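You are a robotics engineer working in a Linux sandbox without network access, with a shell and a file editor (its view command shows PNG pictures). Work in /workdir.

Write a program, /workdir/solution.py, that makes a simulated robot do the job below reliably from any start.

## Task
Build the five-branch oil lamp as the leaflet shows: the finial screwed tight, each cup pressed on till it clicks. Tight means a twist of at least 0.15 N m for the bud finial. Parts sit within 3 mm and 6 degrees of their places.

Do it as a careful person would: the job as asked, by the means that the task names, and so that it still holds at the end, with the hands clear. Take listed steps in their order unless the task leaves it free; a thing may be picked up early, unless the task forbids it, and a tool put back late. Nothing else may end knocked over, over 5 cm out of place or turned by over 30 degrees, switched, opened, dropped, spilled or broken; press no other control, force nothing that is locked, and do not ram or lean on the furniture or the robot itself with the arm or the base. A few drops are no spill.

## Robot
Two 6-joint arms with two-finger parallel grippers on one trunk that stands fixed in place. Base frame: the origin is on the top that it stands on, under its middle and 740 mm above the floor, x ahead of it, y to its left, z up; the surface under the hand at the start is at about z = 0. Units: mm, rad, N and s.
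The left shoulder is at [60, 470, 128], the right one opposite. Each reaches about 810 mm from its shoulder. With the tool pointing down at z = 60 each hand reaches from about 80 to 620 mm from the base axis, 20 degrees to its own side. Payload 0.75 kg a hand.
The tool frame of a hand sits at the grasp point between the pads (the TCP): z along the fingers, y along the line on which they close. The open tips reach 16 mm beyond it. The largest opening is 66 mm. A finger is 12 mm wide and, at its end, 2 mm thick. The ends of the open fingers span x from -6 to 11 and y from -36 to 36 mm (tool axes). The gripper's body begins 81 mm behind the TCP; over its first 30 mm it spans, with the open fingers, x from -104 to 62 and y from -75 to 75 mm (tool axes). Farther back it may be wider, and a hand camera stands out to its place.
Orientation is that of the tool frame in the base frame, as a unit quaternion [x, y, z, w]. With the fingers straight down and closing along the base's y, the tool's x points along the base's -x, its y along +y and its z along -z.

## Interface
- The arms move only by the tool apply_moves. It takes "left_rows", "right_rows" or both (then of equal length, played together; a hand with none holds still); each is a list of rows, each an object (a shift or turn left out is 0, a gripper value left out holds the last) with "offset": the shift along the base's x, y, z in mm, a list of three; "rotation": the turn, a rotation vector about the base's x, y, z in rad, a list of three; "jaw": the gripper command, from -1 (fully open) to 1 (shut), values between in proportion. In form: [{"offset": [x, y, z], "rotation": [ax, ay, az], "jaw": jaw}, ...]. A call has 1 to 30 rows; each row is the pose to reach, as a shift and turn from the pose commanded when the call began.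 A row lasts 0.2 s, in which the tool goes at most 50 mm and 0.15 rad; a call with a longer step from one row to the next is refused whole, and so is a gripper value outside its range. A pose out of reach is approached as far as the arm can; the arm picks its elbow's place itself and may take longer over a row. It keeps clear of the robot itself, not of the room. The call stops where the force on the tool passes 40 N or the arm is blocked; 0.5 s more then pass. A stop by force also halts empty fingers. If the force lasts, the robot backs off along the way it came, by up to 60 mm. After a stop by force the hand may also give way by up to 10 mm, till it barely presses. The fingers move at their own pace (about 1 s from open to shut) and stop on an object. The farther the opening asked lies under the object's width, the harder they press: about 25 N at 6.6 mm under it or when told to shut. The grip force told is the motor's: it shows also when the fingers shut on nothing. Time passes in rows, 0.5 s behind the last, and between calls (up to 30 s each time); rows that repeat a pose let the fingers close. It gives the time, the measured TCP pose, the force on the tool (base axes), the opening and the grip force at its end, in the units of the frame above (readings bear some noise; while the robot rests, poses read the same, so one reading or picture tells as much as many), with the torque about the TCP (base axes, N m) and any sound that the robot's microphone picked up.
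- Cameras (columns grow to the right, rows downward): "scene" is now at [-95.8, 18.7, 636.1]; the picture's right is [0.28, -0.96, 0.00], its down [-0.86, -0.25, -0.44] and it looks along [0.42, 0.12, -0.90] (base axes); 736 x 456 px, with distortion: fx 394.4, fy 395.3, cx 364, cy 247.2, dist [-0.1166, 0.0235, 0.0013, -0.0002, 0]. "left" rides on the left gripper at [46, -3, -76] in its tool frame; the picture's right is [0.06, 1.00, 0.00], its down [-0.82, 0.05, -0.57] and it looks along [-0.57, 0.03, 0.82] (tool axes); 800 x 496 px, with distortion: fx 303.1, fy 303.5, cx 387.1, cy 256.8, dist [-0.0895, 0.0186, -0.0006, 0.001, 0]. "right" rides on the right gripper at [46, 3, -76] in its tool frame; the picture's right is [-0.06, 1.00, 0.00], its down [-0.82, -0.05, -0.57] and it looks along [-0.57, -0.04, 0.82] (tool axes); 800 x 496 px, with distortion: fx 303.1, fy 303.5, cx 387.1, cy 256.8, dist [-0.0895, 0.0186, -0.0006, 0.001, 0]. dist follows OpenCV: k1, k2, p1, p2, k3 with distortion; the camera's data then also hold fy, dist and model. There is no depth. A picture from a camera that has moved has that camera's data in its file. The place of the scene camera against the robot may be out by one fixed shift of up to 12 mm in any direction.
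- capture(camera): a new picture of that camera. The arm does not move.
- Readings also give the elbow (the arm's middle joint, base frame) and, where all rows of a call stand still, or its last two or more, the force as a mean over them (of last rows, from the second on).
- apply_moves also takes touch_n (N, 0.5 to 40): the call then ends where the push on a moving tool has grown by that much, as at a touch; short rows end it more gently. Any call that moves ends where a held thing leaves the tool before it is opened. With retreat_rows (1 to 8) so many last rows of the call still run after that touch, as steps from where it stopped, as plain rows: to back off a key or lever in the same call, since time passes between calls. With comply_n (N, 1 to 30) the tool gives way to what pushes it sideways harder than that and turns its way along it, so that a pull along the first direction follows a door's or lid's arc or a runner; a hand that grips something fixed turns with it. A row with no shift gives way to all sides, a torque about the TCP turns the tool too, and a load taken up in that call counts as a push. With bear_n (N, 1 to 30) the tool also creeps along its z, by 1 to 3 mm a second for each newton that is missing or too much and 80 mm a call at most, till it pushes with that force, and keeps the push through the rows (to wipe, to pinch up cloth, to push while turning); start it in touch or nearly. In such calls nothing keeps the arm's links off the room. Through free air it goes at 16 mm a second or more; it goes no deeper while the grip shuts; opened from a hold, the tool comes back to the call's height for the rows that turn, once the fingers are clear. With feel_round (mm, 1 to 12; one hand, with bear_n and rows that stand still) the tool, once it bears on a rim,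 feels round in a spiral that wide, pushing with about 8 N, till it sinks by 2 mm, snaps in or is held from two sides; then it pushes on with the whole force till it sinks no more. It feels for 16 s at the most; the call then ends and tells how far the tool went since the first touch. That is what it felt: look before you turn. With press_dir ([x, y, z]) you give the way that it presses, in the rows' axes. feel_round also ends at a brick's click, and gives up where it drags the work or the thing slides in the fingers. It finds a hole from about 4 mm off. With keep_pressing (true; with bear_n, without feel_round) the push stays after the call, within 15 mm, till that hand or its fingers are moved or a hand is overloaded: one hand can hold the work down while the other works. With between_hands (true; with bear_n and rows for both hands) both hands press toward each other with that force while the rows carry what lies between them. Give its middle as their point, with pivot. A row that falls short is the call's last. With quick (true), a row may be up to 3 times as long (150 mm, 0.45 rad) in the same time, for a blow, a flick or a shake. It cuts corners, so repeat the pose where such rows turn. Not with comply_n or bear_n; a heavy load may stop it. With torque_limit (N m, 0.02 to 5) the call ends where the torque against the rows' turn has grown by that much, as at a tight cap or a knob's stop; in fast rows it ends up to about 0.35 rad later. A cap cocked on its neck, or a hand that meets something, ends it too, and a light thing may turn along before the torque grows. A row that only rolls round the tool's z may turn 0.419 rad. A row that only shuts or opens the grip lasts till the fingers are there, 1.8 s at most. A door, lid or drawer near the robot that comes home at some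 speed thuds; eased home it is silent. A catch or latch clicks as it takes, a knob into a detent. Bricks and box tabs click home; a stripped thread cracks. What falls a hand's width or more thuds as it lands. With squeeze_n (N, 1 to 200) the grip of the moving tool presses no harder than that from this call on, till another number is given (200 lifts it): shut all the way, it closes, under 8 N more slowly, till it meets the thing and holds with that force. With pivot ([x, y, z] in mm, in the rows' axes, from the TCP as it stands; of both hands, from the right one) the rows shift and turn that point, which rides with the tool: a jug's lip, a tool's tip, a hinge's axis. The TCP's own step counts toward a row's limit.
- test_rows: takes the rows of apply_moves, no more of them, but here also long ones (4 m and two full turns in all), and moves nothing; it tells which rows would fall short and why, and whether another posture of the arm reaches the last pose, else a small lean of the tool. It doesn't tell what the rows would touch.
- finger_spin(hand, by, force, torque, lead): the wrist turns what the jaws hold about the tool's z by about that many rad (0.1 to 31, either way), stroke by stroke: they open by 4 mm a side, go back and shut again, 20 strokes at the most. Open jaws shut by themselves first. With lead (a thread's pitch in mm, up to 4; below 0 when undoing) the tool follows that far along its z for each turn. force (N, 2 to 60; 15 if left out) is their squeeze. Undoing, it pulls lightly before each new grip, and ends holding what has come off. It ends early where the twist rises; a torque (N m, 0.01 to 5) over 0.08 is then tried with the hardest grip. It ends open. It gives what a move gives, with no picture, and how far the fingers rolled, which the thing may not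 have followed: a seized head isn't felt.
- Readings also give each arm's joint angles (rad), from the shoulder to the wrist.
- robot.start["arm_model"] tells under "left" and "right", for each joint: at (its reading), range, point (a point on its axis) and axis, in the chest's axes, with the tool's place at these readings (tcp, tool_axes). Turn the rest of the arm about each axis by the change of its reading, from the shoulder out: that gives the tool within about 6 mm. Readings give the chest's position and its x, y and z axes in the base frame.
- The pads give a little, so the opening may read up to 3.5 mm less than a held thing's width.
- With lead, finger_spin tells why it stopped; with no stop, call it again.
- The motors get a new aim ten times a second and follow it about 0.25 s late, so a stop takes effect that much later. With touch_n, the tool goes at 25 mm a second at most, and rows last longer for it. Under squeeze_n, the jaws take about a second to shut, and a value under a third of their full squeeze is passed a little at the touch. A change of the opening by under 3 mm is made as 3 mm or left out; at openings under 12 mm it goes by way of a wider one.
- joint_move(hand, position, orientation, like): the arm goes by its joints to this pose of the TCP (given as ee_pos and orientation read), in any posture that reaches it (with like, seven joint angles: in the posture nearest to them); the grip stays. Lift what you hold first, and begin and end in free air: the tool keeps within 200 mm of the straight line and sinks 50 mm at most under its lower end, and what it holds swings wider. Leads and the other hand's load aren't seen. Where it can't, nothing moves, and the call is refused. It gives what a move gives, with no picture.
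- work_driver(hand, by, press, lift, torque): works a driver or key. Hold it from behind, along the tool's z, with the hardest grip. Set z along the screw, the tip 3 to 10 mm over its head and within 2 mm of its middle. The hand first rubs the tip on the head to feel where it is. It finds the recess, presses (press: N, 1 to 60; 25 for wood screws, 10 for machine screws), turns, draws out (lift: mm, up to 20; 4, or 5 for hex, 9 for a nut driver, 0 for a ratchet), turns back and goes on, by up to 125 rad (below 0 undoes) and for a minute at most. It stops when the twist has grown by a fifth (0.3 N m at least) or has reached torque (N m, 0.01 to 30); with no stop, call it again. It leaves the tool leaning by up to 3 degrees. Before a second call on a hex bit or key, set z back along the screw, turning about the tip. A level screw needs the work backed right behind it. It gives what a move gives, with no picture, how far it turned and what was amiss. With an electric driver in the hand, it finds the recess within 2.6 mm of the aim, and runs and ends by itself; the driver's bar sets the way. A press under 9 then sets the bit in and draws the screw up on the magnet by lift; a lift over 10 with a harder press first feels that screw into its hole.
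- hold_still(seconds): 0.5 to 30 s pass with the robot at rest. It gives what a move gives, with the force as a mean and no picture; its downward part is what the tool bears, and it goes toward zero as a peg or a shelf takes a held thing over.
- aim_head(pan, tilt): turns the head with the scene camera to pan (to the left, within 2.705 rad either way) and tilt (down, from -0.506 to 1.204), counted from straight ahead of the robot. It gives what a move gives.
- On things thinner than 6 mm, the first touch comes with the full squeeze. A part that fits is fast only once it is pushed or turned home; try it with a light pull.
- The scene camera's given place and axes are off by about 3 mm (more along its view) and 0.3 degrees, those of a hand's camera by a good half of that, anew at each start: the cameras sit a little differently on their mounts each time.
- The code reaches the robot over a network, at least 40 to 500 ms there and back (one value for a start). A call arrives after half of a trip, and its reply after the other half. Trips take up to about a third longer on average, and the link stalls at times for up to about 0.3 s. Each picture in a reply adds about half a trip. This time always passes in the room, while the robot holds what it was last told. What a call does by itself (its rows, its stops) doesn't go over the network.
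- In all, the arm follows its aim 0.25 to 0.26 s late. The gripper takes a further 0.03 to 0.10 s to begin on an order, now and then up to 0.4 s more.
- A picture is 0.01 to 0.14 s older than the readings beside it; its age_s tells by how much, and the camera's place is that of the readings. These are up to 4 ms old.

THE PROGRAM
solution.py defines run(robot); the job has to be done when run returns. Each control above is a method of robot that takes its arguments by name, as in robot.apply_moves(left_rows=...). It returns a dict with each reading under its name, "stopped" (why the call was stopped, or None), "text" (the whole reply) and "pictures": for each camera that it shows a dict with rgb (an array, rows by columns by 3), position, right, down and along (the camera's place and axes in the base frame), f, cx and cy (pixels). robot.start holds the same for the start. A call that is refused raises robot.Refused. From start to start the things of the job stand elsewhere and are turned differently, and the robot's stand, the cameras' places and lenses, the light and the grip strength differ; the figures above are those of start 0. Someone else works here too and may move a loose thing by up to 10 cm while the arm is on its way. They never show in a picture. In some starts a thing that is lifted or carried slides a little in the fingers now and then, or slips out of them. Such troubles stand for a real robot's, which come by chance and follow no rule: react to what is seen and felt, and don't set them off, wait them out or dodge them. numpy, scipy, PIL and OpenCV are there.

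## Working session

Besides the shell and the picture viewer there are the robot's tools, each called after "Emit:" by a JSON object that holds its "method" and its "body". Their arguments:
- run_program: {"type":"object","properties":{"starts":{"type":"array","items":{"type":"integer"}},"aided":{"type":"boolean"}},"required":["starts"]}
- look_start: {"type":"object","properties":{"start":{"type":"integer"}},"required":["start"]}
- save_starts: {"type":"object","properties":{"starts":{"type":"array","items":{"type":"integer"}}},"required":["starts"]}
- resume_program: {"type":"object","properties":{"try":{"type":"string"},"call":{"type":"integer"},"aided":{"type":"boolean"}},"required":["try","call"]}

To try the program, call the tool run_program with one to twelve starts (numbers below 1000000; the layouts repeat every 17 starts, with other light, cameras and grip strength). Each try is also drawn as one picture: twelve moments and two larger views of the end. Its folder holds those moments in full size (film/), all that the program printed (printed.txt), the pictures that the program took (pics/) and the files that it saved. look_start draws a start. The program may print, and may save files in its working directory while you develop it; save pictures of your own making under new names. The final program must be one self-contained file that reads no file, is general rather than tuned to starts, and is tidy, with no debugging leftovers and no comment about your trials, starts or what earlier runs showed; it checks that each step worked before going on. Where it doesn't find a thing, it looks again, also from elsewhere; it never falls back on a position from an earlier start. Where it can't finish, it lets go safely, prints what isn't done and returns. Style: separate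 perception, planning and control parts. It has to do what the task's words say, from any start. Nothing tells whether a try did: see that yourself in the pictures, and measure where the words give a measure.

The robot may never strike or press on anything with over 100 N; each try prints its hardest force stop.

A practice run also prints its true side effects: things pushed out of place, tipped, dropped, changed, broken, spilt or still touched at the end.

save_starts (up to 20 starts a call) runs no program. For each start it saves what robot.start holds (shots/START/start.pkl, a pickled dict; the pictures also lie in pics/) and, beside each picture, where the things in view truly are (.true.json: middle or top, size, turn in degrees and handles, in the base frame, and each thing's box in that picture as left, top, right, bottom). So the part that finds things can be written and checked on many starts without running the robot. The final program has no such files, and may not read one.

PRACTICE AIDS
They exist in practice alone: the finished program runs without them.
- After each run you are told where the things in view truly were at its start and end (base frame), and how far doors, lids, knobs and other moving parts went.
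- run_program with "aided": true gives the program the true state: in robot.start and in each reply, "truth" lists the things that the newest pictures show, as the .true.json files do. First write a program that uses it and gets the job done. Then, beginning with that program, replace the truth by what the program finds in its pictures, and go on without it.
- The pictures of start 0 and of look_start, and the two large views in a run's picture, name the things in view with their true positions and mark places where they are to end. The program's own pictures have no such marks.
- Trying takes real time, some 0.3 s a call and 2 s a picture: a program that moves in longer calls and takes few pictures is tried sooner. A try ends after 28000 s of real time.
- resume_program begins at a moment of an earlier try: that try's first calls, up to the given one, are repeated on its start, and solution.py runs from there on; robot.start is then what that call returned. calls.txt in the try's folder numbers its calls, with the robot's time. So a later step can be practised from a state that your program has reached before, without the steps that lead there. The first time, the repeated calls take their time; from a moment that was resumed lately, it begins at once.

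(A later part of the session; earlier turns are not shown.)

View /workdir/tmp/a.png

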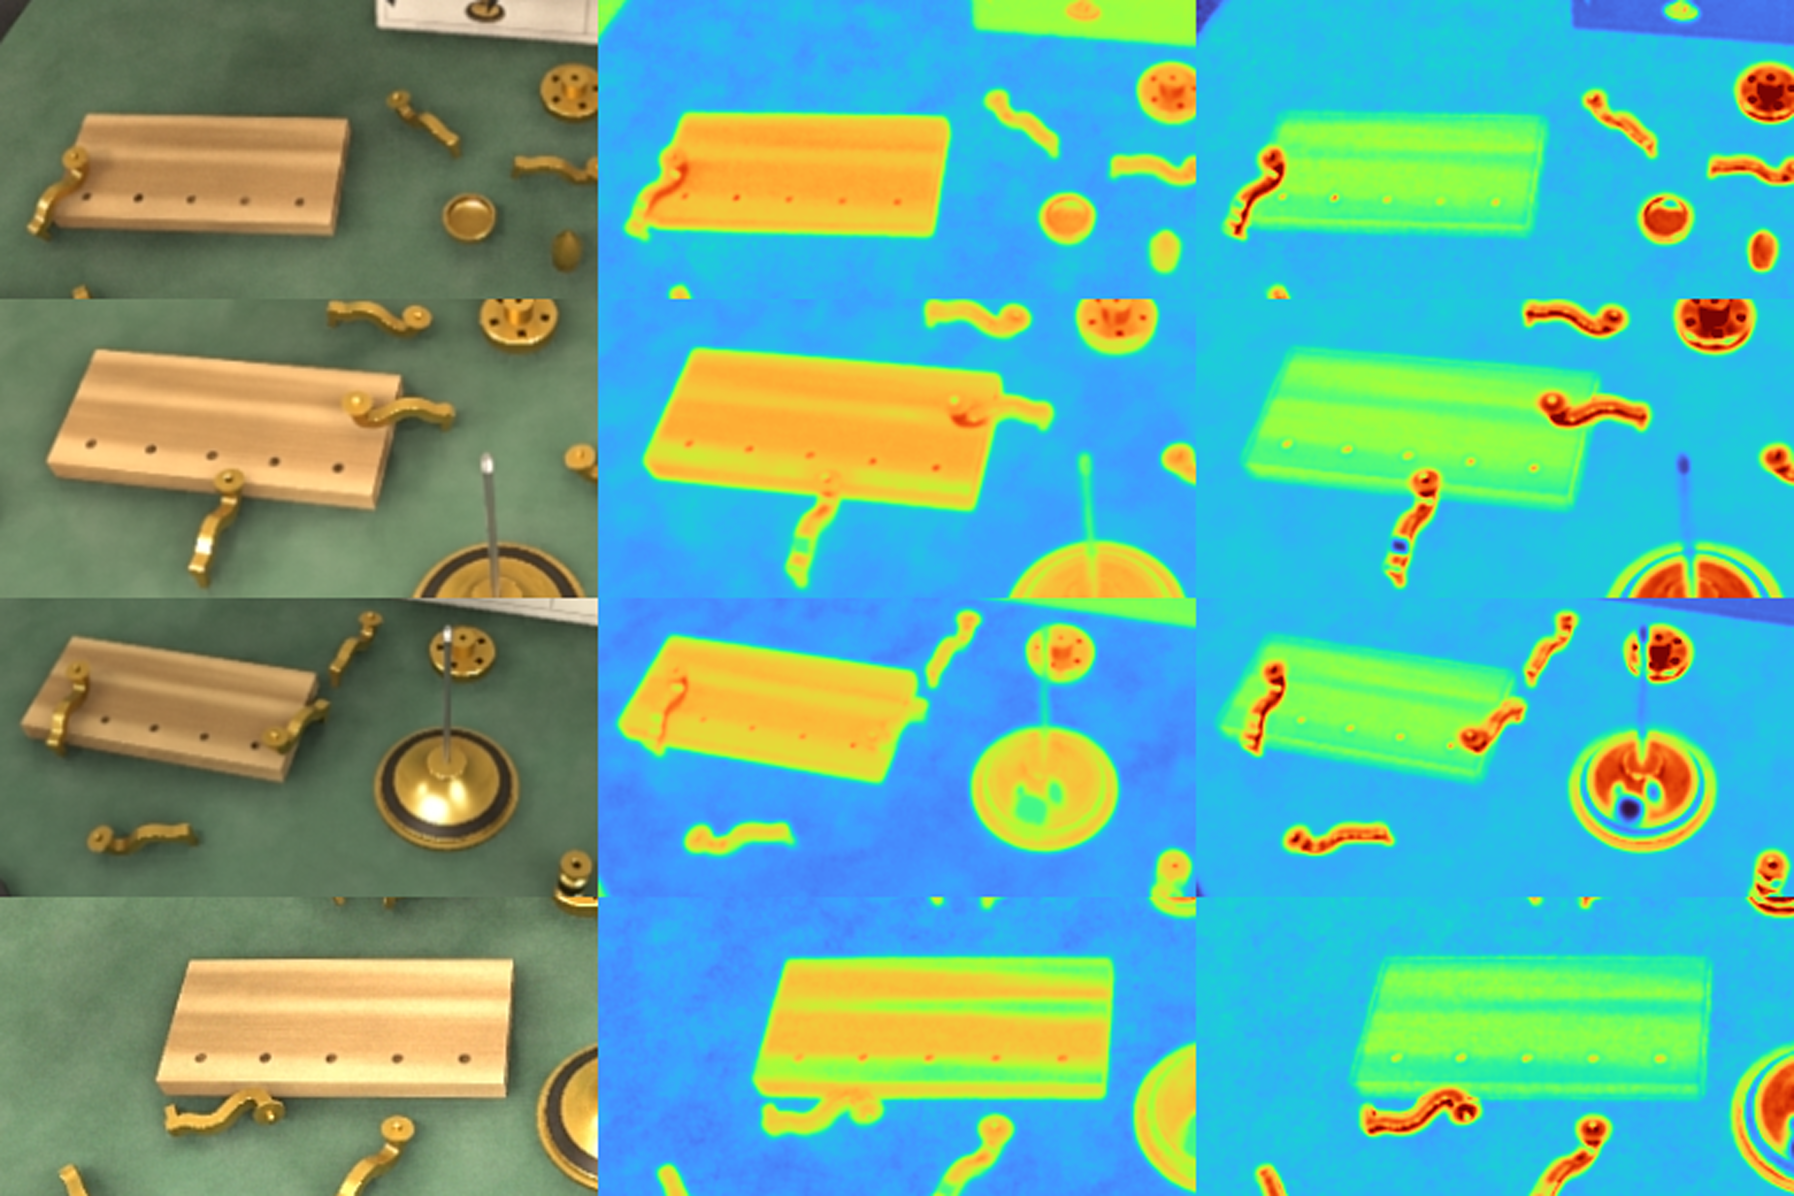

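```bash
cd /workdir && ls && ls dev src runs | head -100 && cat src/10_geometry.py src/20_solids.py
```

```text
dev
pics
runs
shots
solution.py
src
start0
tmp
dev:
__pycache__
arm1.py
cal1.py
cal2.py
cal3.py
cal4.py
col.py
core.py
exp.py
ident.py
ident2.py
ident3.py
ident4.py
ident5.py
ident6.py
lib0.py
models0.py
mont.py
rect.py
shapeba.py
side.py
top.py
v0.py

runs:
002_start6
003_start6
004_start6
005_start6
006_start11
006_start3
006_start6
007_start6
008_start6
009_start6
010_start6
011_start6
012_start6
013_start6
014_start6
015_start6
016_start6
017_start6
018_start6
019_start6
020_start0
020_start6
021_start0
021_start6

src:
10_geometry.py
20_solids.py
30_parts.py
40_vision.py
import cv2
import numpy as np
from scipy.spatial import ConvexHull
from scipy.spatial.transform import Rotation

# ======================================================================================
# Geometry: poses are 4 x 4 matrices; twists are (shift, rotation vector). mm and rad.
# ======================================================================================

UP = np.array([0.0, 0.0, 1.0])
norm = np.linalg.norm


def unit(v):
    return v / np.maximum(norm(v, axis=-1, keepdims=True), 1e-9)


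def wrap(angle):
    return (angle + np.pi) % (2 * np.pi) - np.pi


def heading(v):
    return np.arctan2(v[1], v[0])


def from_twist(twist):
    pose = np.eye(4)
    pose[:3, :3] = cv2.Rodrigues(np.array(twist[3:], float))[0]
    pose[:3, 3] = twist[:3]
    return pose


def to_twist(pose):
    return np.r_[pose[:3, 3], Rotation.from_matrix(pose[:3, :3]).as_rotvec()]


def shift(x=0.0, y=0.0, z=0.0):
    return from_twist([x, y, z, 0, 0, 0])


def turn(x=0.0, y=0.0, z=0.0):
    return from_twist([0, 0, 0, x, y, z])


def inverse(pose):
    result = np.eye(4)
    result[:3, :3] = pose[:3, :3].T
    result[:3, 3] = -pose[:3, 3] @ pose[:3, :3]
    return result


def apply(pose, points):
    return np.asarray(points, float) @ pose[:3, :3].T + pose[:3, 3]


def difference(goal, pose):
    """The shift and the turn, both in base axes, that lead from pose to goal."""
    return np.r_[goal[:3, 3] - pose[:3, 3], to_twist(goal @ inverse(pose))[3:]]


def displaced(pose, step):
    """The pose after a shift and a turn about its own origin, both in base axes."""
    result = from_twist(step)
    result[:3, :3] = result[:3, :3] @ pose[:3, :3]
    result[:3, 3] += pose[:3, 3]
    return result


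def lean(pose):
    return np.arccos(np.clip(pose[2, 2], -1, 1))


def adjoint(pose):
    """Carries twists from the pose's own frame into the frame that it is given in."""
    axes = pose[:3, :3]
    return np.block([[axes, np.cross(pose[:3, 3], axes.T).T], [np.zeros((3, 3)), axes]])


class Frame:
    """A pose that may ride on another frame."""

    def __init__(self, pose, parent=None):
        self.pose, self.parent = pose, parent

    @property
    def world(self):
        return self.pose if self.parent is None else self.parent.world @ self.pose

    def chain(self):
        return [self] + ([] if self.parent is None else self.parent.chain())

    def attach(self, parent, world=None):
        world = self.world if world is None else world
        self.pose = world if parent is None else inverse(parent.world) @ world
        self.parent = parent

    def doubt(self, shifts, turns, about=None):
        """Columns of twists, one standard deviation each, along the axes of a world pose."""
        sigma = np.r_[np.broadcast_to(shifts, 3), np.broadcast_to(turns, 3)]
        columns = np.diag(sigma)[:, sigma > 0]
        return columns if about is None else adjoint(inverse(self.world) @ about) @ columns
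# ======================================================================================
# Shapes: what the parts look like and what room they take
# ======================================================================================

PLAIN, BRASS, DARK = range(3)  # edge kinds: any contrast, brass outline, dark on its outer side
CREASE = np.cos(np.radians(38))


class Solid:
    """A body made from a flat, counter-clockwise outline."""

    CELL, BORDER = 0.25, 2.0

    def __init__(self, outline, dark=(), brass=True):
        self.outline = np.array(outline, float)
        self.brass = brass
        self.sides = np.roll(self.outline, -1, 0) - self.outline
        self.normals = unit(self.sides[:, ::-1] * [1, -1])
        self.before = np.roll(self.normals, 1, 0)
        self.convex = (self.before * self.sides).sum(1) < 0
        self.sharp = (self.before * self.normals).sum(1) < CREASE
        self.dark = np.isin(np.arange(len(self.outline)), dark)
        self.low, self.high = self.outline.min(0), self.outline.max(0)
        cells = (self.outline - self.low + self.BORDER) / self.CELL
        size = np.int32(cells.max(0) + self.BORDER / self.CELL) + 2
        inside = cv2.fillPoly(np.zeros(size[::-1], np.uint8), [np.int32(cells * 16)], 1, shift=4)
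        self.field = self.CELL * (cv2.distanceTransform(1 - inside, cv2.DIST_L2, 5)
                                  - cv2.distanceTransform(inside, cv2.DIST_L2, 5) + inside)

    def flat_distance(self, a, b):
        near_a, near_b = (np.clip(v, low - self.BORDER, high + self.BORDER)
                          for v, low, high in zip((a, b), self.low, self.high))
        column, row = (np.int32((v - low + self.BORDER) / self.CELL + 0.5)
                       for v, low in zip((near_a, near_b), self.low))
        return self.field[row, column] + np.hypot(a - near_a, b - near_b)

    def along_sides(self, spacing):
        """Evenly spaced points of the outline and the side that each lies on."""
        ends = np.cumsum(norm(self.sides, axis=1))
        way = np.arange(min(spacing, ends[-1]) / 2, ends[-1], spacing)
        side = np.searchsorted(ends, way)
        corners = self.outline[side] + self.sides[side]
        return corners - unit(self.sides[side]) * (ends[side] - way)[:, None], side

    def corner_edges(self, eye, points, tangents, first, second, sharp, convex, shade):
        """Of edges between two faces, those that can show: points, tangents, outsides, kinds."""
        front = [((eye - points) * n).sum(1) > 0 for n in (first, second)]
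        contour = (front[0] != front[1]) & convex
        keep = contour | (front[0] & front[1] & (sharp | (shade != 0)))
        outside = np.where(front[0][:, None], np.cross(first, tangents), np.cross(tangents, second))
        border = ~contour & (shade != 0)
        outside[border] *= shade[border, None]
        kinds = np.where(border, DARK, np.where(contour & self.brass & (shade == 0), BRASS, PLAIN))
        return points[keep], tangents[keep], outside[keep], kinds[keep]


class Lathe(Solid):
    """An outline of (radius, z) turned about the upright axis through (x, 0)."""

    def __init__(self, outline, x=0.0, **looks):
        super().__init__(outline, **looks)
        self.centre = np.array([x, 0.0, 0.0])
        radius = self.high[0]
        self.box = self.centre + [[-radius, -radius, self.low[1]], [radius, radius, self.high[1]]]

    def distance(self, points):
        radius = np.hypot(points[..., 0] - self.centre[0], points[..., 1])
        return self.flat_distance(np.maximum(radius, 1.0), points[..., 2])

    @staticmethod
    def spun(flat, angles):
        return np.c_[flat[:, 0] * np.cos(angles), flat[:, 0] * np.sin(angles), flat[:, 1]]

    @staticmethod
    def rings(radii, spacing):
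        counts = np.int32(np.ceil(np.pi * radii / spacing)) * 2
        angles = np.concatenate([np.linspace(0, 2 * np.pi, n, endpoint=False) for n in counts])
        return np.repeat(np.arange(len(radii)), counts), angles

    def surface(self, spacing):
        flat = np.r_[self.along_sides(spacing)[0], self.outline[self.sharp & self.convex]]
        ring, angles = self.rings(flat[:, 0], spacing)
        return self.spun(flat[ring], angles) + self.centre

    def edges(self, eye, spacing):
        ring, angles = self.rings(self.outline[:, 0], spacing)
        shade = np.int32(self.dark) - np.roll(self.dark, 1)
        found = [self.corner_edges(
            eye, self.spun(self.outline[ring], angles) + self.centre,
            np.c_[-np.sin(angles), np.cos(angles), 0 * angles],
            self.spun(self.before[ring], angles), self.spun(self.normals[ring], angles),
            self.sharp[ring], self.convex[ring], shade[ring])]
        flat, side = self.along_sides(spacing)
        eye = eye - self.centre
        across, upward = self.normals[side].T
        grazing = (flat[:, 0] - upward * (eye[2] - flat[:, 1]) / np.maximum(across, 1e-6)) \
            / max(norm(eye[:2]), 1e-6)
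        keep = (across > 0.05) & (abs(grazing) < 0.95)
        flat, side = flat[keep], side[keep]
        for sign in (-1, 1):
            angles = heading(eye) + sign * np.arccos(grazing[keep])
            found.append((self.spun(flat, angles) + self.centre,
                          self.spun(unit(self.sides[side]), angles),
                          self.spun(self.normals[side], angles),
                          np.where(self.brass & ~self.dark[side], BRASS, PLAIN)))
        return found


class Faceted(Lathe):
    """A turned outline that is cut into flat facets."""

    def __init__(self, outline, facets):
        super().__init__(outline)
        self.facets = facets

    def distance(self, points):
        return super().distance(points) + 0.7

    def edges(self, eye, spacing):
        half = np.pi / self.facets
        flat, side = self.along_sides(spacing)
        counts = np.int32(np.ceil(2 * half * self.outline[:, 0] / spacing))
        ring = np.repeat(np.arange(len(counts)), counts)
        share = np.concatenate([(np.arange(n) + 0.5) / max(n, 1) for n in counts])[:, None]
        never, found = np.zeros(len(side), bool), []
        for angle in 2 * half * np.arange(self.facets):
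            ridge, middle = np.full(len(side), angle), np.full(len(ring), angle + half)
            found.append(self.corner_edges(
                eye, self.spun(flat, ridge), -self.spun(unit(self.sides[side]), ridge),
                self.spun(self.normals[side], ridge - half), self.spun(self.normals[side], ridge + half),
                never, ~never, 0 * side))
            ends = [self.spun(self.outline[ring], middle + sign * half) for sign in (-1, 1)]
            found.append(self.corner_edges(
                eye, ends[0] + share * (ends[1] - ends[0]), unit(ends[1] - ends[0]),
                self.spun(self.before[ring], middle), self.spun(self.normals[ring], middle),
                self.sharp[ring], self.convex[ring], 0 * ring))
        return found


class Prism(Solid):
    """An outline of (x, z) drawn out to both sides along y."""

    def __init__(self, outline, half, **looks):
        super().__init__(outline, **looks)
        self.half = half
        self.box = np.array([[self.low[0], -half, self.low[1]], [self.high[0], half, self.high[1]]])

    def distance(self, points):
        flat = self.flat_distance(points[..., 0], points[..., 2])
        deep = abs(points[..., 1]) - self.half
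        return np.where((flat > 0) & (deep > 0), np.hypot(flat, deep), np.maximum(flat, deep))

    @staticmethod
    def raised(flat, y=0.0):
        return np.c_[flat[:, 0], np.broadcast_to(y, len(flat)), flat[:, 1]]

    def surface(self, spacing):
        flat = np.r_[self.along_sides(spacing)[0], self.outline[self.sharp & self.convex]]
        layers = np.linspace(-self.half, self.half, int(2 * self.half / spacing) + 2)
        return np.concatenate([self.raised(flat, y) for y in layers])

    def edges(self, eye, spacing):
        flat, side = self.along_sides(spacing)
        every, found = np.ones(len(side), bool), []
        for sign in (-1, 1):
            wall, face = self.raised(self.normals[side]), self.raised(0 * flat, sign)
            found.append(self.corner_edges(eye, self.raised(flat, sign * self.half),
                                           np.cross(face, wall), wall, face, every, every, 0 * side))
        count = int(np.ceil(2 * self.half / spacing))
        corner = np.repeat(np.arange(len(self.outline)), count)
        y = np.tile(((np.arange(count) + 0.5) * 2 / count - 1) * self.half, len(self.outline))
        found.append(self.corner_edges(
            eye, self.raised(self.outline[corner], y), self.raised(0 * self.outline[corner], 1),
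            self.raised(self.before[corner]), self.raised(self.normals[corner]),
            self.sharp[corner], self.convex[corner], 0 * corner))
        return found


class Hull:
    """A convex body that takes room and blocks the sight but is not looked for."""

    def __init__(self, *layers):
        """Each layer is a rectangle: (x from, x to, y from, y to, z)."""
        corners = np.array([(x, y, layer[4]) for layer in layers for x in layer[:2] for y in layer[2:4]], float)
        hull = ConvexHull(corners)
        self.planes = np.unique(hull.equations.round(6), axis=0)
        self.triangles = corners[hull.simplices]
        self.box = np.array([corners.min(0), corners.max(0)])

    def distance(self, points):
        return (points @ self.planes[:, :3].T + self.planes[:, 3]).max(-1)

    def surface(self, spacing):
        n = int(2 * norm(self.box[1] - self.box[0]) / spacing)
        shares = np.array([(i, j, n - i - j) for i in range(n + 1) for j in range(n + 1 - i)]) / n
        points = (shares @ self.triangles).reshape(-1, 3)
        points = points[np.argsort(-norm(points - self.box.mean(0), axis=1))]
        return points[np.unique(np.round(points / spacing), axis=0, return_index=True)[1]]


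class Shape:
    """Solids, and the dark mouths of square sockets in a face that looks up."""

    def __init__(self, name, solids, sockets=(), socket_size=(0.0, 0.0), spacing=5.0):
        self.name, self.solids = name, solids
        self.sockets, self.socket_size = sockets, socket_size
        self.points = np.concatenate([solid.surface(spacing) for solid in solids])
        self.low, self.high = self.points.min(0), self.points.max(0)
        self.middle = (self.low + self.high) / 2
        self.radius = norm(self.points - self.middle, axis=1).max()

    def distance(self, points):
        return np.min([solid.distance(points) for solid in self.solids], axis=0)

    def edges(self, eye, spacing):
        found = [edges for solid in self.solids for edges in solid.edges(eye, spacing)]
        count = int(np.ceil(1.5 * max(self.socket_size) / spacing))
        rim = np.c_[np.full(count, 0.5), np.linspace(-0.45, 0.45, count + 2)[1:-1], np.zeros(count)]
        for socket in self.sockets:
            if eye[2] > socket[2, 3]:
                for quarter in range(4):
                    side = socket @ turn(z=quarter * np.pi / 2)
                    size = np.r_[np.roll(self.socket_size, quarter), 0]
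                    found.append((apply(side, rim * size), np.tile(side[:3, 1], (count, 1)),
                                  np.tile(-side[:3, 0], (count, 1)), np.full(count, DARK)))
        return [np.concatenate(column) for column in zip(*found)]

    def hides(self, eye, points, margin=-0.3):
        """Which of the lines of sight from the eye to the points pass through the shape."""
        hidden = np.zeros(len(points), bool)
        rays = unit(eye - points)
        rays[rays == 0] = 1e-9
        for solid in self.solids:
            box = solid.box + [[-margin], [margin]]
            cuts = (box[:, None] - points) / rays
            near = np.maximum(cuts.min(0).max(1), 0)
            far = np.minimum(cuts.max(0).min(1), norm(eye - points, axis=1))
            hit = np.flatnonzero((far > near) & ~hidden)
            if len(hit):
                steps = np.linspace(near[hit], far[hit], min(int((far - near)[hit].max()) + 3, 48)).T
                samples = points[hit, None] + steps[..., None] * rays[hit, None]
                hidden[hit] = solid.distance(samples).min(1) < margin
        return hidden


class Body(Frame):
    """A shape at a pose."""

    def __init__(self, shape, pose, parent=None):
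        super().__init__(pose, parent)
        self.shape = shape

    @property
    def middle(self):
        return apply(self.world, self.shape.middle)

    @property
    def points(self):
        return apply(self.world, self.shape.points)

    def distance(self, points):
        return self.shape.distance(apply(inverse(self.world), points))
```

```bash
cd /workdir && cat src/30_parts.py src/40_vision.py
```

```text
# ======================================================================================
# The lamp's parts and the robot's hand
# ======================================================================================

ROD_TOP = 200.0
TENON_LENGTH = 13.0
PIN_X, PIN_SEAT, PIN_TOP = 66.0, 27.3, 33.3
SOCKETS = [turn(z=2 * np.pi * k / 5) @ shift(21.5, 0, 15.1) for k in range(5)]

FOOT = Shape("lamp foot", [
    Lathe([(0, 0), (62, 0), (62, 4.9), (57.8, 5.9), (56.8, 7.9), (56, 9.6), (44.7, 14), (27.1, 23.8),
           (17.4, 32.1), (15.2, 35.9), (16.5, 38.5), (16.5, 39.6), (0, 39.6)], dark=[5]),
    Lathe([(0, 39.6), (3, 39.6), (3, ROD_TOP - 1), (2, ROD_TOP), (0, ROD_TOP)], brass=False)])
BULB = Shape("bulb stem", [
    Lathe([(3.3, 0), (14, 0), (14, 3.8), (10.3, 6.8), (15.2, 12.9), (17.5, 17.1), (18, 22), (17.1, 27.9),
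           (14.2, 32.7), (10.4, 37.1), (14, 40.1), (14, 44), (4.1, 44), (3.3, 43.1)], dark=[13])])
HUB = Shape("five-hole hub", [
    Lathe([(3.2, 0), (30, 0), (31, 1), (31, 13.8), (30, 15.1), (12, 15.1), (12, 31), (3.2, 31)], dark=[7])],
    sockets=SOCKETS, socket_size=(7.2, 7.2))
BANDED = Shape("banded stem", [
    Lathe([(3.3, 0), (11.5, 0), (11.5, 4), (9, 6), (9, 11), (11.5, 13), (10.6, 15.5), (10.6, 18), (10.6, 34),
           (10.6, 36.5), (11.5, 39), (9, 41), (9, 46), (11.5, 48), (11.5, 52), (4.1, 52), (3.3, 51)],
          dark=[7, 16])])
BOWL = Shape("top bowl", [
    Lathe([(3.2, 0), (11, 0), (11, 2), (9, 4), (27.8, 10.5), (27.8, 19.2), (28.5, 19.3), (28.2, 20.9),
           (25.9, 20.9), (25.9, 13.1), (8, 10.2), (8, 22), (3.2, 22)], dark=[12])])
FINIAL = Shape("bud finial", [
    Lathe([(0, 0), (11, 0), (8.1, 12.1), (0, 12.1)]),
    Faceted([(0, 12.1), (8.2, 12.1), (13, 16.9), (12.9, 29.6), (1, 52), (0, 52)], facets=8)])
CUP = Shape("wick cup", [
    Lathe([(0, 0), (11.7, 0), (11.7, 1.4), (8, 6.9), (20.9, 14.8), (20.9, 24.4), (21.5, 24.6), (20.9, 26),
           (18.8, 26), (18.8, 17.1), (0, 12)])])
BRANCH = Shape("scroll branch", [
    Prism([(-5, 0), (6.9, 0), (10.9, 1.3), (15, 3.7), (19, 7), (22.8, 9.9), (28, 11.4), (33.2, 10.3),
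           (38.2, 6.5), (43.3, 3.6), (48.2, 1.6), (53, 0.8), (57.9, 1.4), (62.8, 3.4), (67, 6.6), (69.7, 11.9),
           (70.9, 18), (70.9, 22.6), (61.1, 22.6), (61.1, 18.2), (59.9, 13.9), (57.3, 11.5), (53.2, 10.5),
           (48.1, 12.1), (43.1, 15.1), (38.3, 18.5), (33.2, 20.8), (27.9, 21), (22.9, 20.3), (17.6, 18.4),
           (12.8, 14.9), (9.2, 11.6), (5.7, 10), (-1.5, 10), (-5, 7.6)], half=5.0),
    Prism([(-3.35, -TENON_LENGTH), (3.35, -TENON_LENGTH), (3.35, 0), (-3.35, 0)], half=3.35),
    Lathe([(0, 21.1), (6, 21.1), (11, 25.2), (11, PIN_SEAT), (3, PIN_SEAT), (3, PIN_TOP - 1), (2, PIN_TOP),
           (0, PIN_TOP)], x=PIN_X)])


def finger_shape(side):
    """One finger with its carriage, in the tool frame as it stands when the hand is shut."""
    blade = [(-2.5, 7.5, 0, 2, 16), (-16, 21, 2.5, 22, -25), (-27, 32, 4.5, 30, -58)]
    carriage = [(20, 27, 7, 28, -40), (20, 37, 7, 31, -50), (-20, 36, 7, 31, -60), (-20, 28, 7, 31, -80)]
    return Shape("finger", [Hull(*[(a, b, side * c, side * d, z) for a, b, c, d, z in layers])
                            for layers in (blade, carriage)])


FINGERS = {side: finger_shape(side) for side in (-1, 1)}
# ======================================================================================
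# Perception, part 1: fitting shapes to the edges in pictures
# ======================================================================================


def sample(image, columns, rows):
    return cv2.remap(image, np.float32(columns), np.float32(rows), cv2.INTER_LINEAR,
                     borderMode=cv2.BORDER_REPLICATE)


def saturate(value, knee):
    return value ** 2 / (value ** 2 + knee ** 2)


def camera_pose(picture):
    pose = shift(*picture["position"])
    axes = np.array([picture["right"], picture["down"], picture["along"]]).T
    pose[:3, :3] = Rotation.from_matrix(axes).as_matrix()
    return pose


class View(Frame):
    """A picture and the pose of its camera. Screens are bodies that only block the sight."""

    def __init__(self, picture, pose, parent=None):
        super().__init__(pose, parent)
        self.focal = np.array([picture["f"], picture.get("fy", picture["f"])])
        self.centre = np.array([picture["cx"], picture["cy"]])
        self.distortion = np.array(picture.get("dist", np.zeros(5)), float)
        self.rgb = np.asarray(picture["rgb"])
        self.size = np.array(self.rgb.shape[1::-1])
        self.screens = []
        red, green, blue = cv2.split(cv2.GaussianBlur(np.float32(self.rgb), (0, 0), 0.55))
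        chroma = cv2.GaussianBlur(red - (green + blue) / 2, (0, 0), 0.6)
        luma = 0.3 * red + 0.59 * green + 0.11 * blue
        glare = 0.25 * np.clip((red - 235) / 18, 0, 1)
        warmth = np.clip(2 * chroma / (red + green + blue + 20) + glare, -0.05, 0.3)
        self.channels = cv2.merge([luma, chroma, warmth])
        self.slopes = {}

    def to_pixels(self, local):
        k1, k2, p1, p2, k3 = self.distortion
        x, y = np.moveaxis(local[..., :2] / np.maximum(local[..., 2:], 1.0), -1, 0)
        r2 = np.minimum(x * x + y * y, 4.0)
        radial = 1 + r2 * (k1 + r2 * (k2 + r2 * k3))
        bent = np.stack([x * radial + 2 * p1 * x * y + p2 * (r2 + 2 * x * x),
                         y * radial + p1 * (r2 + 2 * y * y) + 2 * p2 * x * y], -1)
        return bent * self.focal + self.centre

    def project(self, points):
        return self.to_pixels(apply(inverse(self.world), points))

    def shows(self, points, border=4):
        local = apply(inverse(self.world), points)
        pixels = self.to_pixels(local)
        inside = ((pixels > border) & (pixels < self.size - 1 - border)).all(-1)
        return inside & (local[..., 2] > 0.4 * norm(local, axis=-1))

    def rays(self, pixels):
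        matrix = np.array([[self.focal[0], 0, self.centre[0]], [0, self.focal[1], self.centre[1]], [0, 0, 1]])
        flat = cv2.undistortPoints(np.float64(pixels).reshape(-1, 1, 2), matrix, self.distortion)[:, 0]
        return np.c_[flat, np.ones(len(flat))] @ self.world[:3, :3].T

    def on_level(self, pixels, z):
        eye, rays = self.world[:3, 3], self.rays(pixels)
        return eye + rays * ((z - eye[2]) / np.minimum(rays[:, 2:], -1e-3))

    def slope(self, blur):
        """Gradients of log brightness and of warmth, scaled to the height of a step."""
        if blur not in self.slopes:
            image = cv2.merge([np.log(self.channels[..., 0] + 20), self.channels[..., 2]])
            image = cv2.GaussianBlur(image, (0, 0), blur)
            gain = 2.5 * np.hypot(blur, 1) / 8
            self.slopes[blur] = np.dstack([cv2.Sobel(image, cv2.CV_32F, dx, 1 - dx, scale=gain) for dx in (1, 0)])
        return self.slopes[blur]

    def hidden(self, points, bodies):
        eye = self.world[:3, 3]
        hidden = np.zeros(len(points), bool)
        rays = unit(points - eye)
        for body in list(bodies) + self.screens:
            toward = body.middle - eye
            near = np.flatnonzero(~hidden & (norm(np.cross(rays, toward), axis=1) < body.shape.radius + 3))
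            if len(near):
                back = inverse(body.world)
                margin = 1.2 if body in self.screens else -0.3
                hidden[near] = body.shape.hides(apply(back, eye), apply(back, points[near]), margin)
        return hidden


class Outline:
    """The pieces of edge by which one body should show in one view."""

    SPACING = 3.0

    def __init__(self, view, body, scenery):
        self.view, self.body = view, body
        eye = apply(inverse(body.world), view.world[:3, 3])
        spacing = max(self.SPACING * norm(eye - body.shape.middle) / view.focal[0], 0.7)
        points, tangents, outsides, kinds = body.shape.edges(eye, spacing)
        world = apply(body.world, points)
        pixels = view.project(world)
        along, outward = (view.project(apply(body.world, points + 0.1 * v)) - pixels for v in (tangents, outsides))
        normals = unit(along)[:, ::-1] * [1, -1]
        normals *= np.where((normals * outward).sum(1) < 0, -1, 1)[:, None]
        lengths = np.minimum(norm(along, axis=1) * 10 * spacing / self.SPACING, 1.5)
        keep = np.flatnonzero(view.shows(world) & (lengths > 0.15))
        keep = keep[~view.hidden(world[keep], scenery)]
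        self.points, self.normals, self.kinds, self.lengths = points[keep], normals[keep], kinds[keep], lengths[keep]
        self.targets = self.trust = None

    def pixels(self):
        return self.view.project(apply(self.body.world, self.points))

    def motion(self, unknowns):
        """How the pixels move with each unknown: an array of pieces x 2 x unknowns."""
        world = apply(self.body.world, self.points)
        flow = np.moveaxis(self.view.project(world[:, None] + 0.01 * np.eye(3))
                           - self.view.project(world)[:, None], 1, 2) / 0.01
        blocks = []
        for frame, doubt in unknowns:
            sign = (frame in self.body.chain()) - (frame in self.view.chain())
            if sign:
                pose = frame.world
                local = flow @ pose[:3, :3]
                lever = apply(inverse(pose), world)[:, None]
                blocks.append(sign * np.concatenate([local, np.cross(lever, local)], 2) @ doubt)
            else:
                blocks.append(np.zeros((len(world), 2, doubt.shape[1])))
        return np.concatenate(blocks, 2)

    def match(self, reach):
        """Picks for each piece the likeliest edge of the picture along its normal."""
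        pixels = self.pixels()
        offsets = np.arange(-2 * reach - 2.5, 2 * reach + 2.6, 0.5)
        line = pixels[:, None] + offsets[:, None] * self.normals[:, None]
        aside = (self.normals[:, ::-1] * [1, -1])[:, None]
        profile = sum(sample(self.view.channels, *np.moveaxis(line + k * aside, -1, 0)) for k in (-1, 0, 1)) / 3
        slope = profile[:, 5:-3] - profile[:, 3:-5]
        strength = np.hypot(slope[..., 0], 1.3 * slope[..., 1])
        level = (profile[:, 8:, 0] + profile[:, :-8, 0]) / 2 + 20
        quality = saturate(strength / level, 0.07)
        cooling = np.clip((profile[:, :-8, 2] - profile[:, 8:, 2]) / 0.14, 0, 1)
        kinds, offsets = self.kinds[:, None], offsets[4:-4]
        quality *= np.where(kinds == BRASS, 0.35 + 0.65 * cooling, np.where(kinds == DARK, slope[..., 0] < 0, 0.6))
        peak = np.zeros(strength.shape, bool)
        peak[:, 1:-1] = (strength[:, 1:-1] > strength[:, :-2]) & (strength[:, 1:-1] >= strength[:, 2:])
        quality *= peak
        best = np.clip((quality * np.exp(-0.5 * (offsets / reach) ** 2)).argmax(1), 1, len(offsets) - 2)
        piece = np.arange(len(best))
        before, at, after = (strength[piece, best + k] for k in (-1, 0, 1))
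        fine = np.clip(0.25 * (after - before) / np.maximum(2 * at - before - after, 1e-6), -0.25, 0.25)
        self.targets = pixels + (offsets[best] + fine)[:, None] * self.normals
        self.trust = quality[piece, best]

    def misses(self):
        return ((self.targets - self.pixels()) * self.normals).sum(1)

    def confirmed(self):
        """The length of outline, in pieces, that lies on edges of the picture."""
        return (self.lengths * np.minimum(self.trust / 0.15, 1) * (abs(self.misses()) < 1.0)).sum()

    def scores(self, pixels, pieces, blur):
        """How well each of many placings (rows of pixels) of the given pieces meets edges."""
        slope = sample(self.view.slope(blur), pixels[..., 0], pixels[..., 1])
        normals, kinds = np.float32(self.normals[pieces]), self.kinds[pieces]
        light = slope[..., 0] * normals[:, 0] + slope[..., 2] * normals[:, 1]
        warm = np.maximum(-slope[..., 1] * normals[:, 0] - slope[..., 3] * normals[:, 1], 0)
        light = np.where(kinds == DARK, np.maximum(-light, 0), abs(light))
        lengths = self.lengths[pieces]
        return (light / (light + 0.3)) @ (lengths * np.where(kinds == DARK, 1.3, 0.45)) \
            + (warm / (warm + 0.15)) @ (lengths * (kinds == BRASS))


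class Fit:
    """Moves the unknown frames, within their doubts, till the bodies lie on the pictures' edges."""

    PIXEL_NOISE = 0.9

    def __init__(self, views, bodies, unknowns, scenery=()):
        self.views, self.bodies, self.unknowns = views, list(bodies), list(unknowns)
        self.scenery = self.bodies + [body for body in scenery if body not in self.bodies]
        self.origins = [frame.pose for frame, _ in self.unknowns]
        self.bounds = np.cumsum([0] + [doubt.shape[1] for _, doubt in self.unknowns])
        self.state = np.zeros(self.bounds[-1])
        self.information = np.eye(len(self.state))
        self.outlines = []

    def place(self, state):
        self.state = state
        for (frame, doubt), origin, first in zip(self.unknowns, self.origins, self.bounds):
            frame.pose = origin @ from_twist(doubt @ state[first:first + doubt.shape[1]])

    def undo(self):
        self.place(0 * self.state)

    def draw(self):
        outlines = [Outline(view, body, self.scenery) for view in self.views for body in self.bodies
                    if view.shows(body.points[::7]).any()]
        self.outlines = [outline for outline in outlines if len(outline.points) > 3]

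    def search(self, tries=900, pieces=260):
        """A coarse random search over the doubts that narrows round the best placings."""
        self.draw()
        if not self.outlines:
            return self
        random = np.random.default_rng(0)
        share = min(1.0, pieces / sum(len(outline.points) for outline in self.outlines))
        picks = [random.permutation(len(o.points))[:max(int(share * len(o.points)), 2)] for o in self.outlines]
        bases = [np.float32(o.pixels()[pick]) for o, pick in zip(self.outlines, picks)]
        motions = [np.float32(o.motion(self.unknowns)[pick]) for o, pick in zip(self.outlines, picks)]
        flat = np.concatenate(motions).reshape(-1, len(self.state))
        moved = max(np.count_nonzero(abs(flat).sum(1)) / 2, 1)
        power, axes = np.linalg.eigh(flat.T @ flat / moved)
        pixels_per_sigma = np.sqrt(np.maximum(power, 1e-9))
        best = np.zeros((1, len(self.state)))
        for blur, scatter, count, kept in ((4, 1e9, tries, 24), (4, 4, 400, 16), (2, 2.5, 400, 10),
                                           (2, 1.5, 300, 6), (1, 0.9, 300, 4), (1, 0.5, 200, 1)):
            if pixels_per_sigma.max() < 0.6 * blur:
                continue
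            noise = random.normal(size=(count, len(self.state))) * np.minimum(scatter / pixels_per_sigma, 1.2)
            steps = np.r_[best, 0 * best[:1], best[np.arange(count) % len(best)]
                          + noise * (pixels_per_sigma > 0.4 * blur) @ axes.T]
            score = -0.35 * ((self.state + steps) ** 2).sum(1)
            for outline, pick, base, motion in zip(self.outlines, picks, bases, motions):
                pixels = base + (np.float32(steps) @ motion.reshape(-1, len(self.state)).T).reshape(len(steps), -1, 2)
                score = score + outline.scores(pixels, pick, blur)
            best = steps[np.argsort(-score)[:kept]]
        self.place(self.state + best[0])
        return self

    def refine(self, reaches=((3.0, 2.0), (1.5, 1.0))):
        """Robust least squares on matched edges; the outlines are redrawn for each group."""
        for group in reaches:
            self.draw()
            if not self.outlines:
                break
            rows = np.concatenate([np.einsum("na,nak->nk", o.normals, o.motion(self.unknowns)) for o in self.outlines])
            for reach in group:
                for outline in self.outlines:
                    outline.match(reach)
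                misses = np.concatenate([o.misses() for o in self.outlines])
                trust = np.concatenate([o.trust * o.lengths for o in self.outlines]) / self.PIXEL_NOISE ** 2
                step = 0 * self.state
                for scale in (0.8, 0.5, 0.4, 0.4):
                    weights = trust / (1 + ((misses - rows @ step) / (scale * reach)) ** 2)
                    self.information = rows.T @ (rows * weights[:, None]) + np.eye(len(step))
                    step = np.linalg.solve(self.information, rows.T @ (weights * misses) - self.state)
                self.place(self.state + step)
        return self

    def solve(self, **search):
        return self.search(**search).refine()

    def support(self, body=None, view=None):
        """The share of the expected outline that was found, and its length in pieces."""
        chosen = [o for o in self.outlines if body in (None, o.body) and view in (None, o.view)]
        found = sum(outline.confirmed() for outline in chosen)
        return found / max(sum(outline.lengths.sum() for outline in chosen), 1.0), found
```

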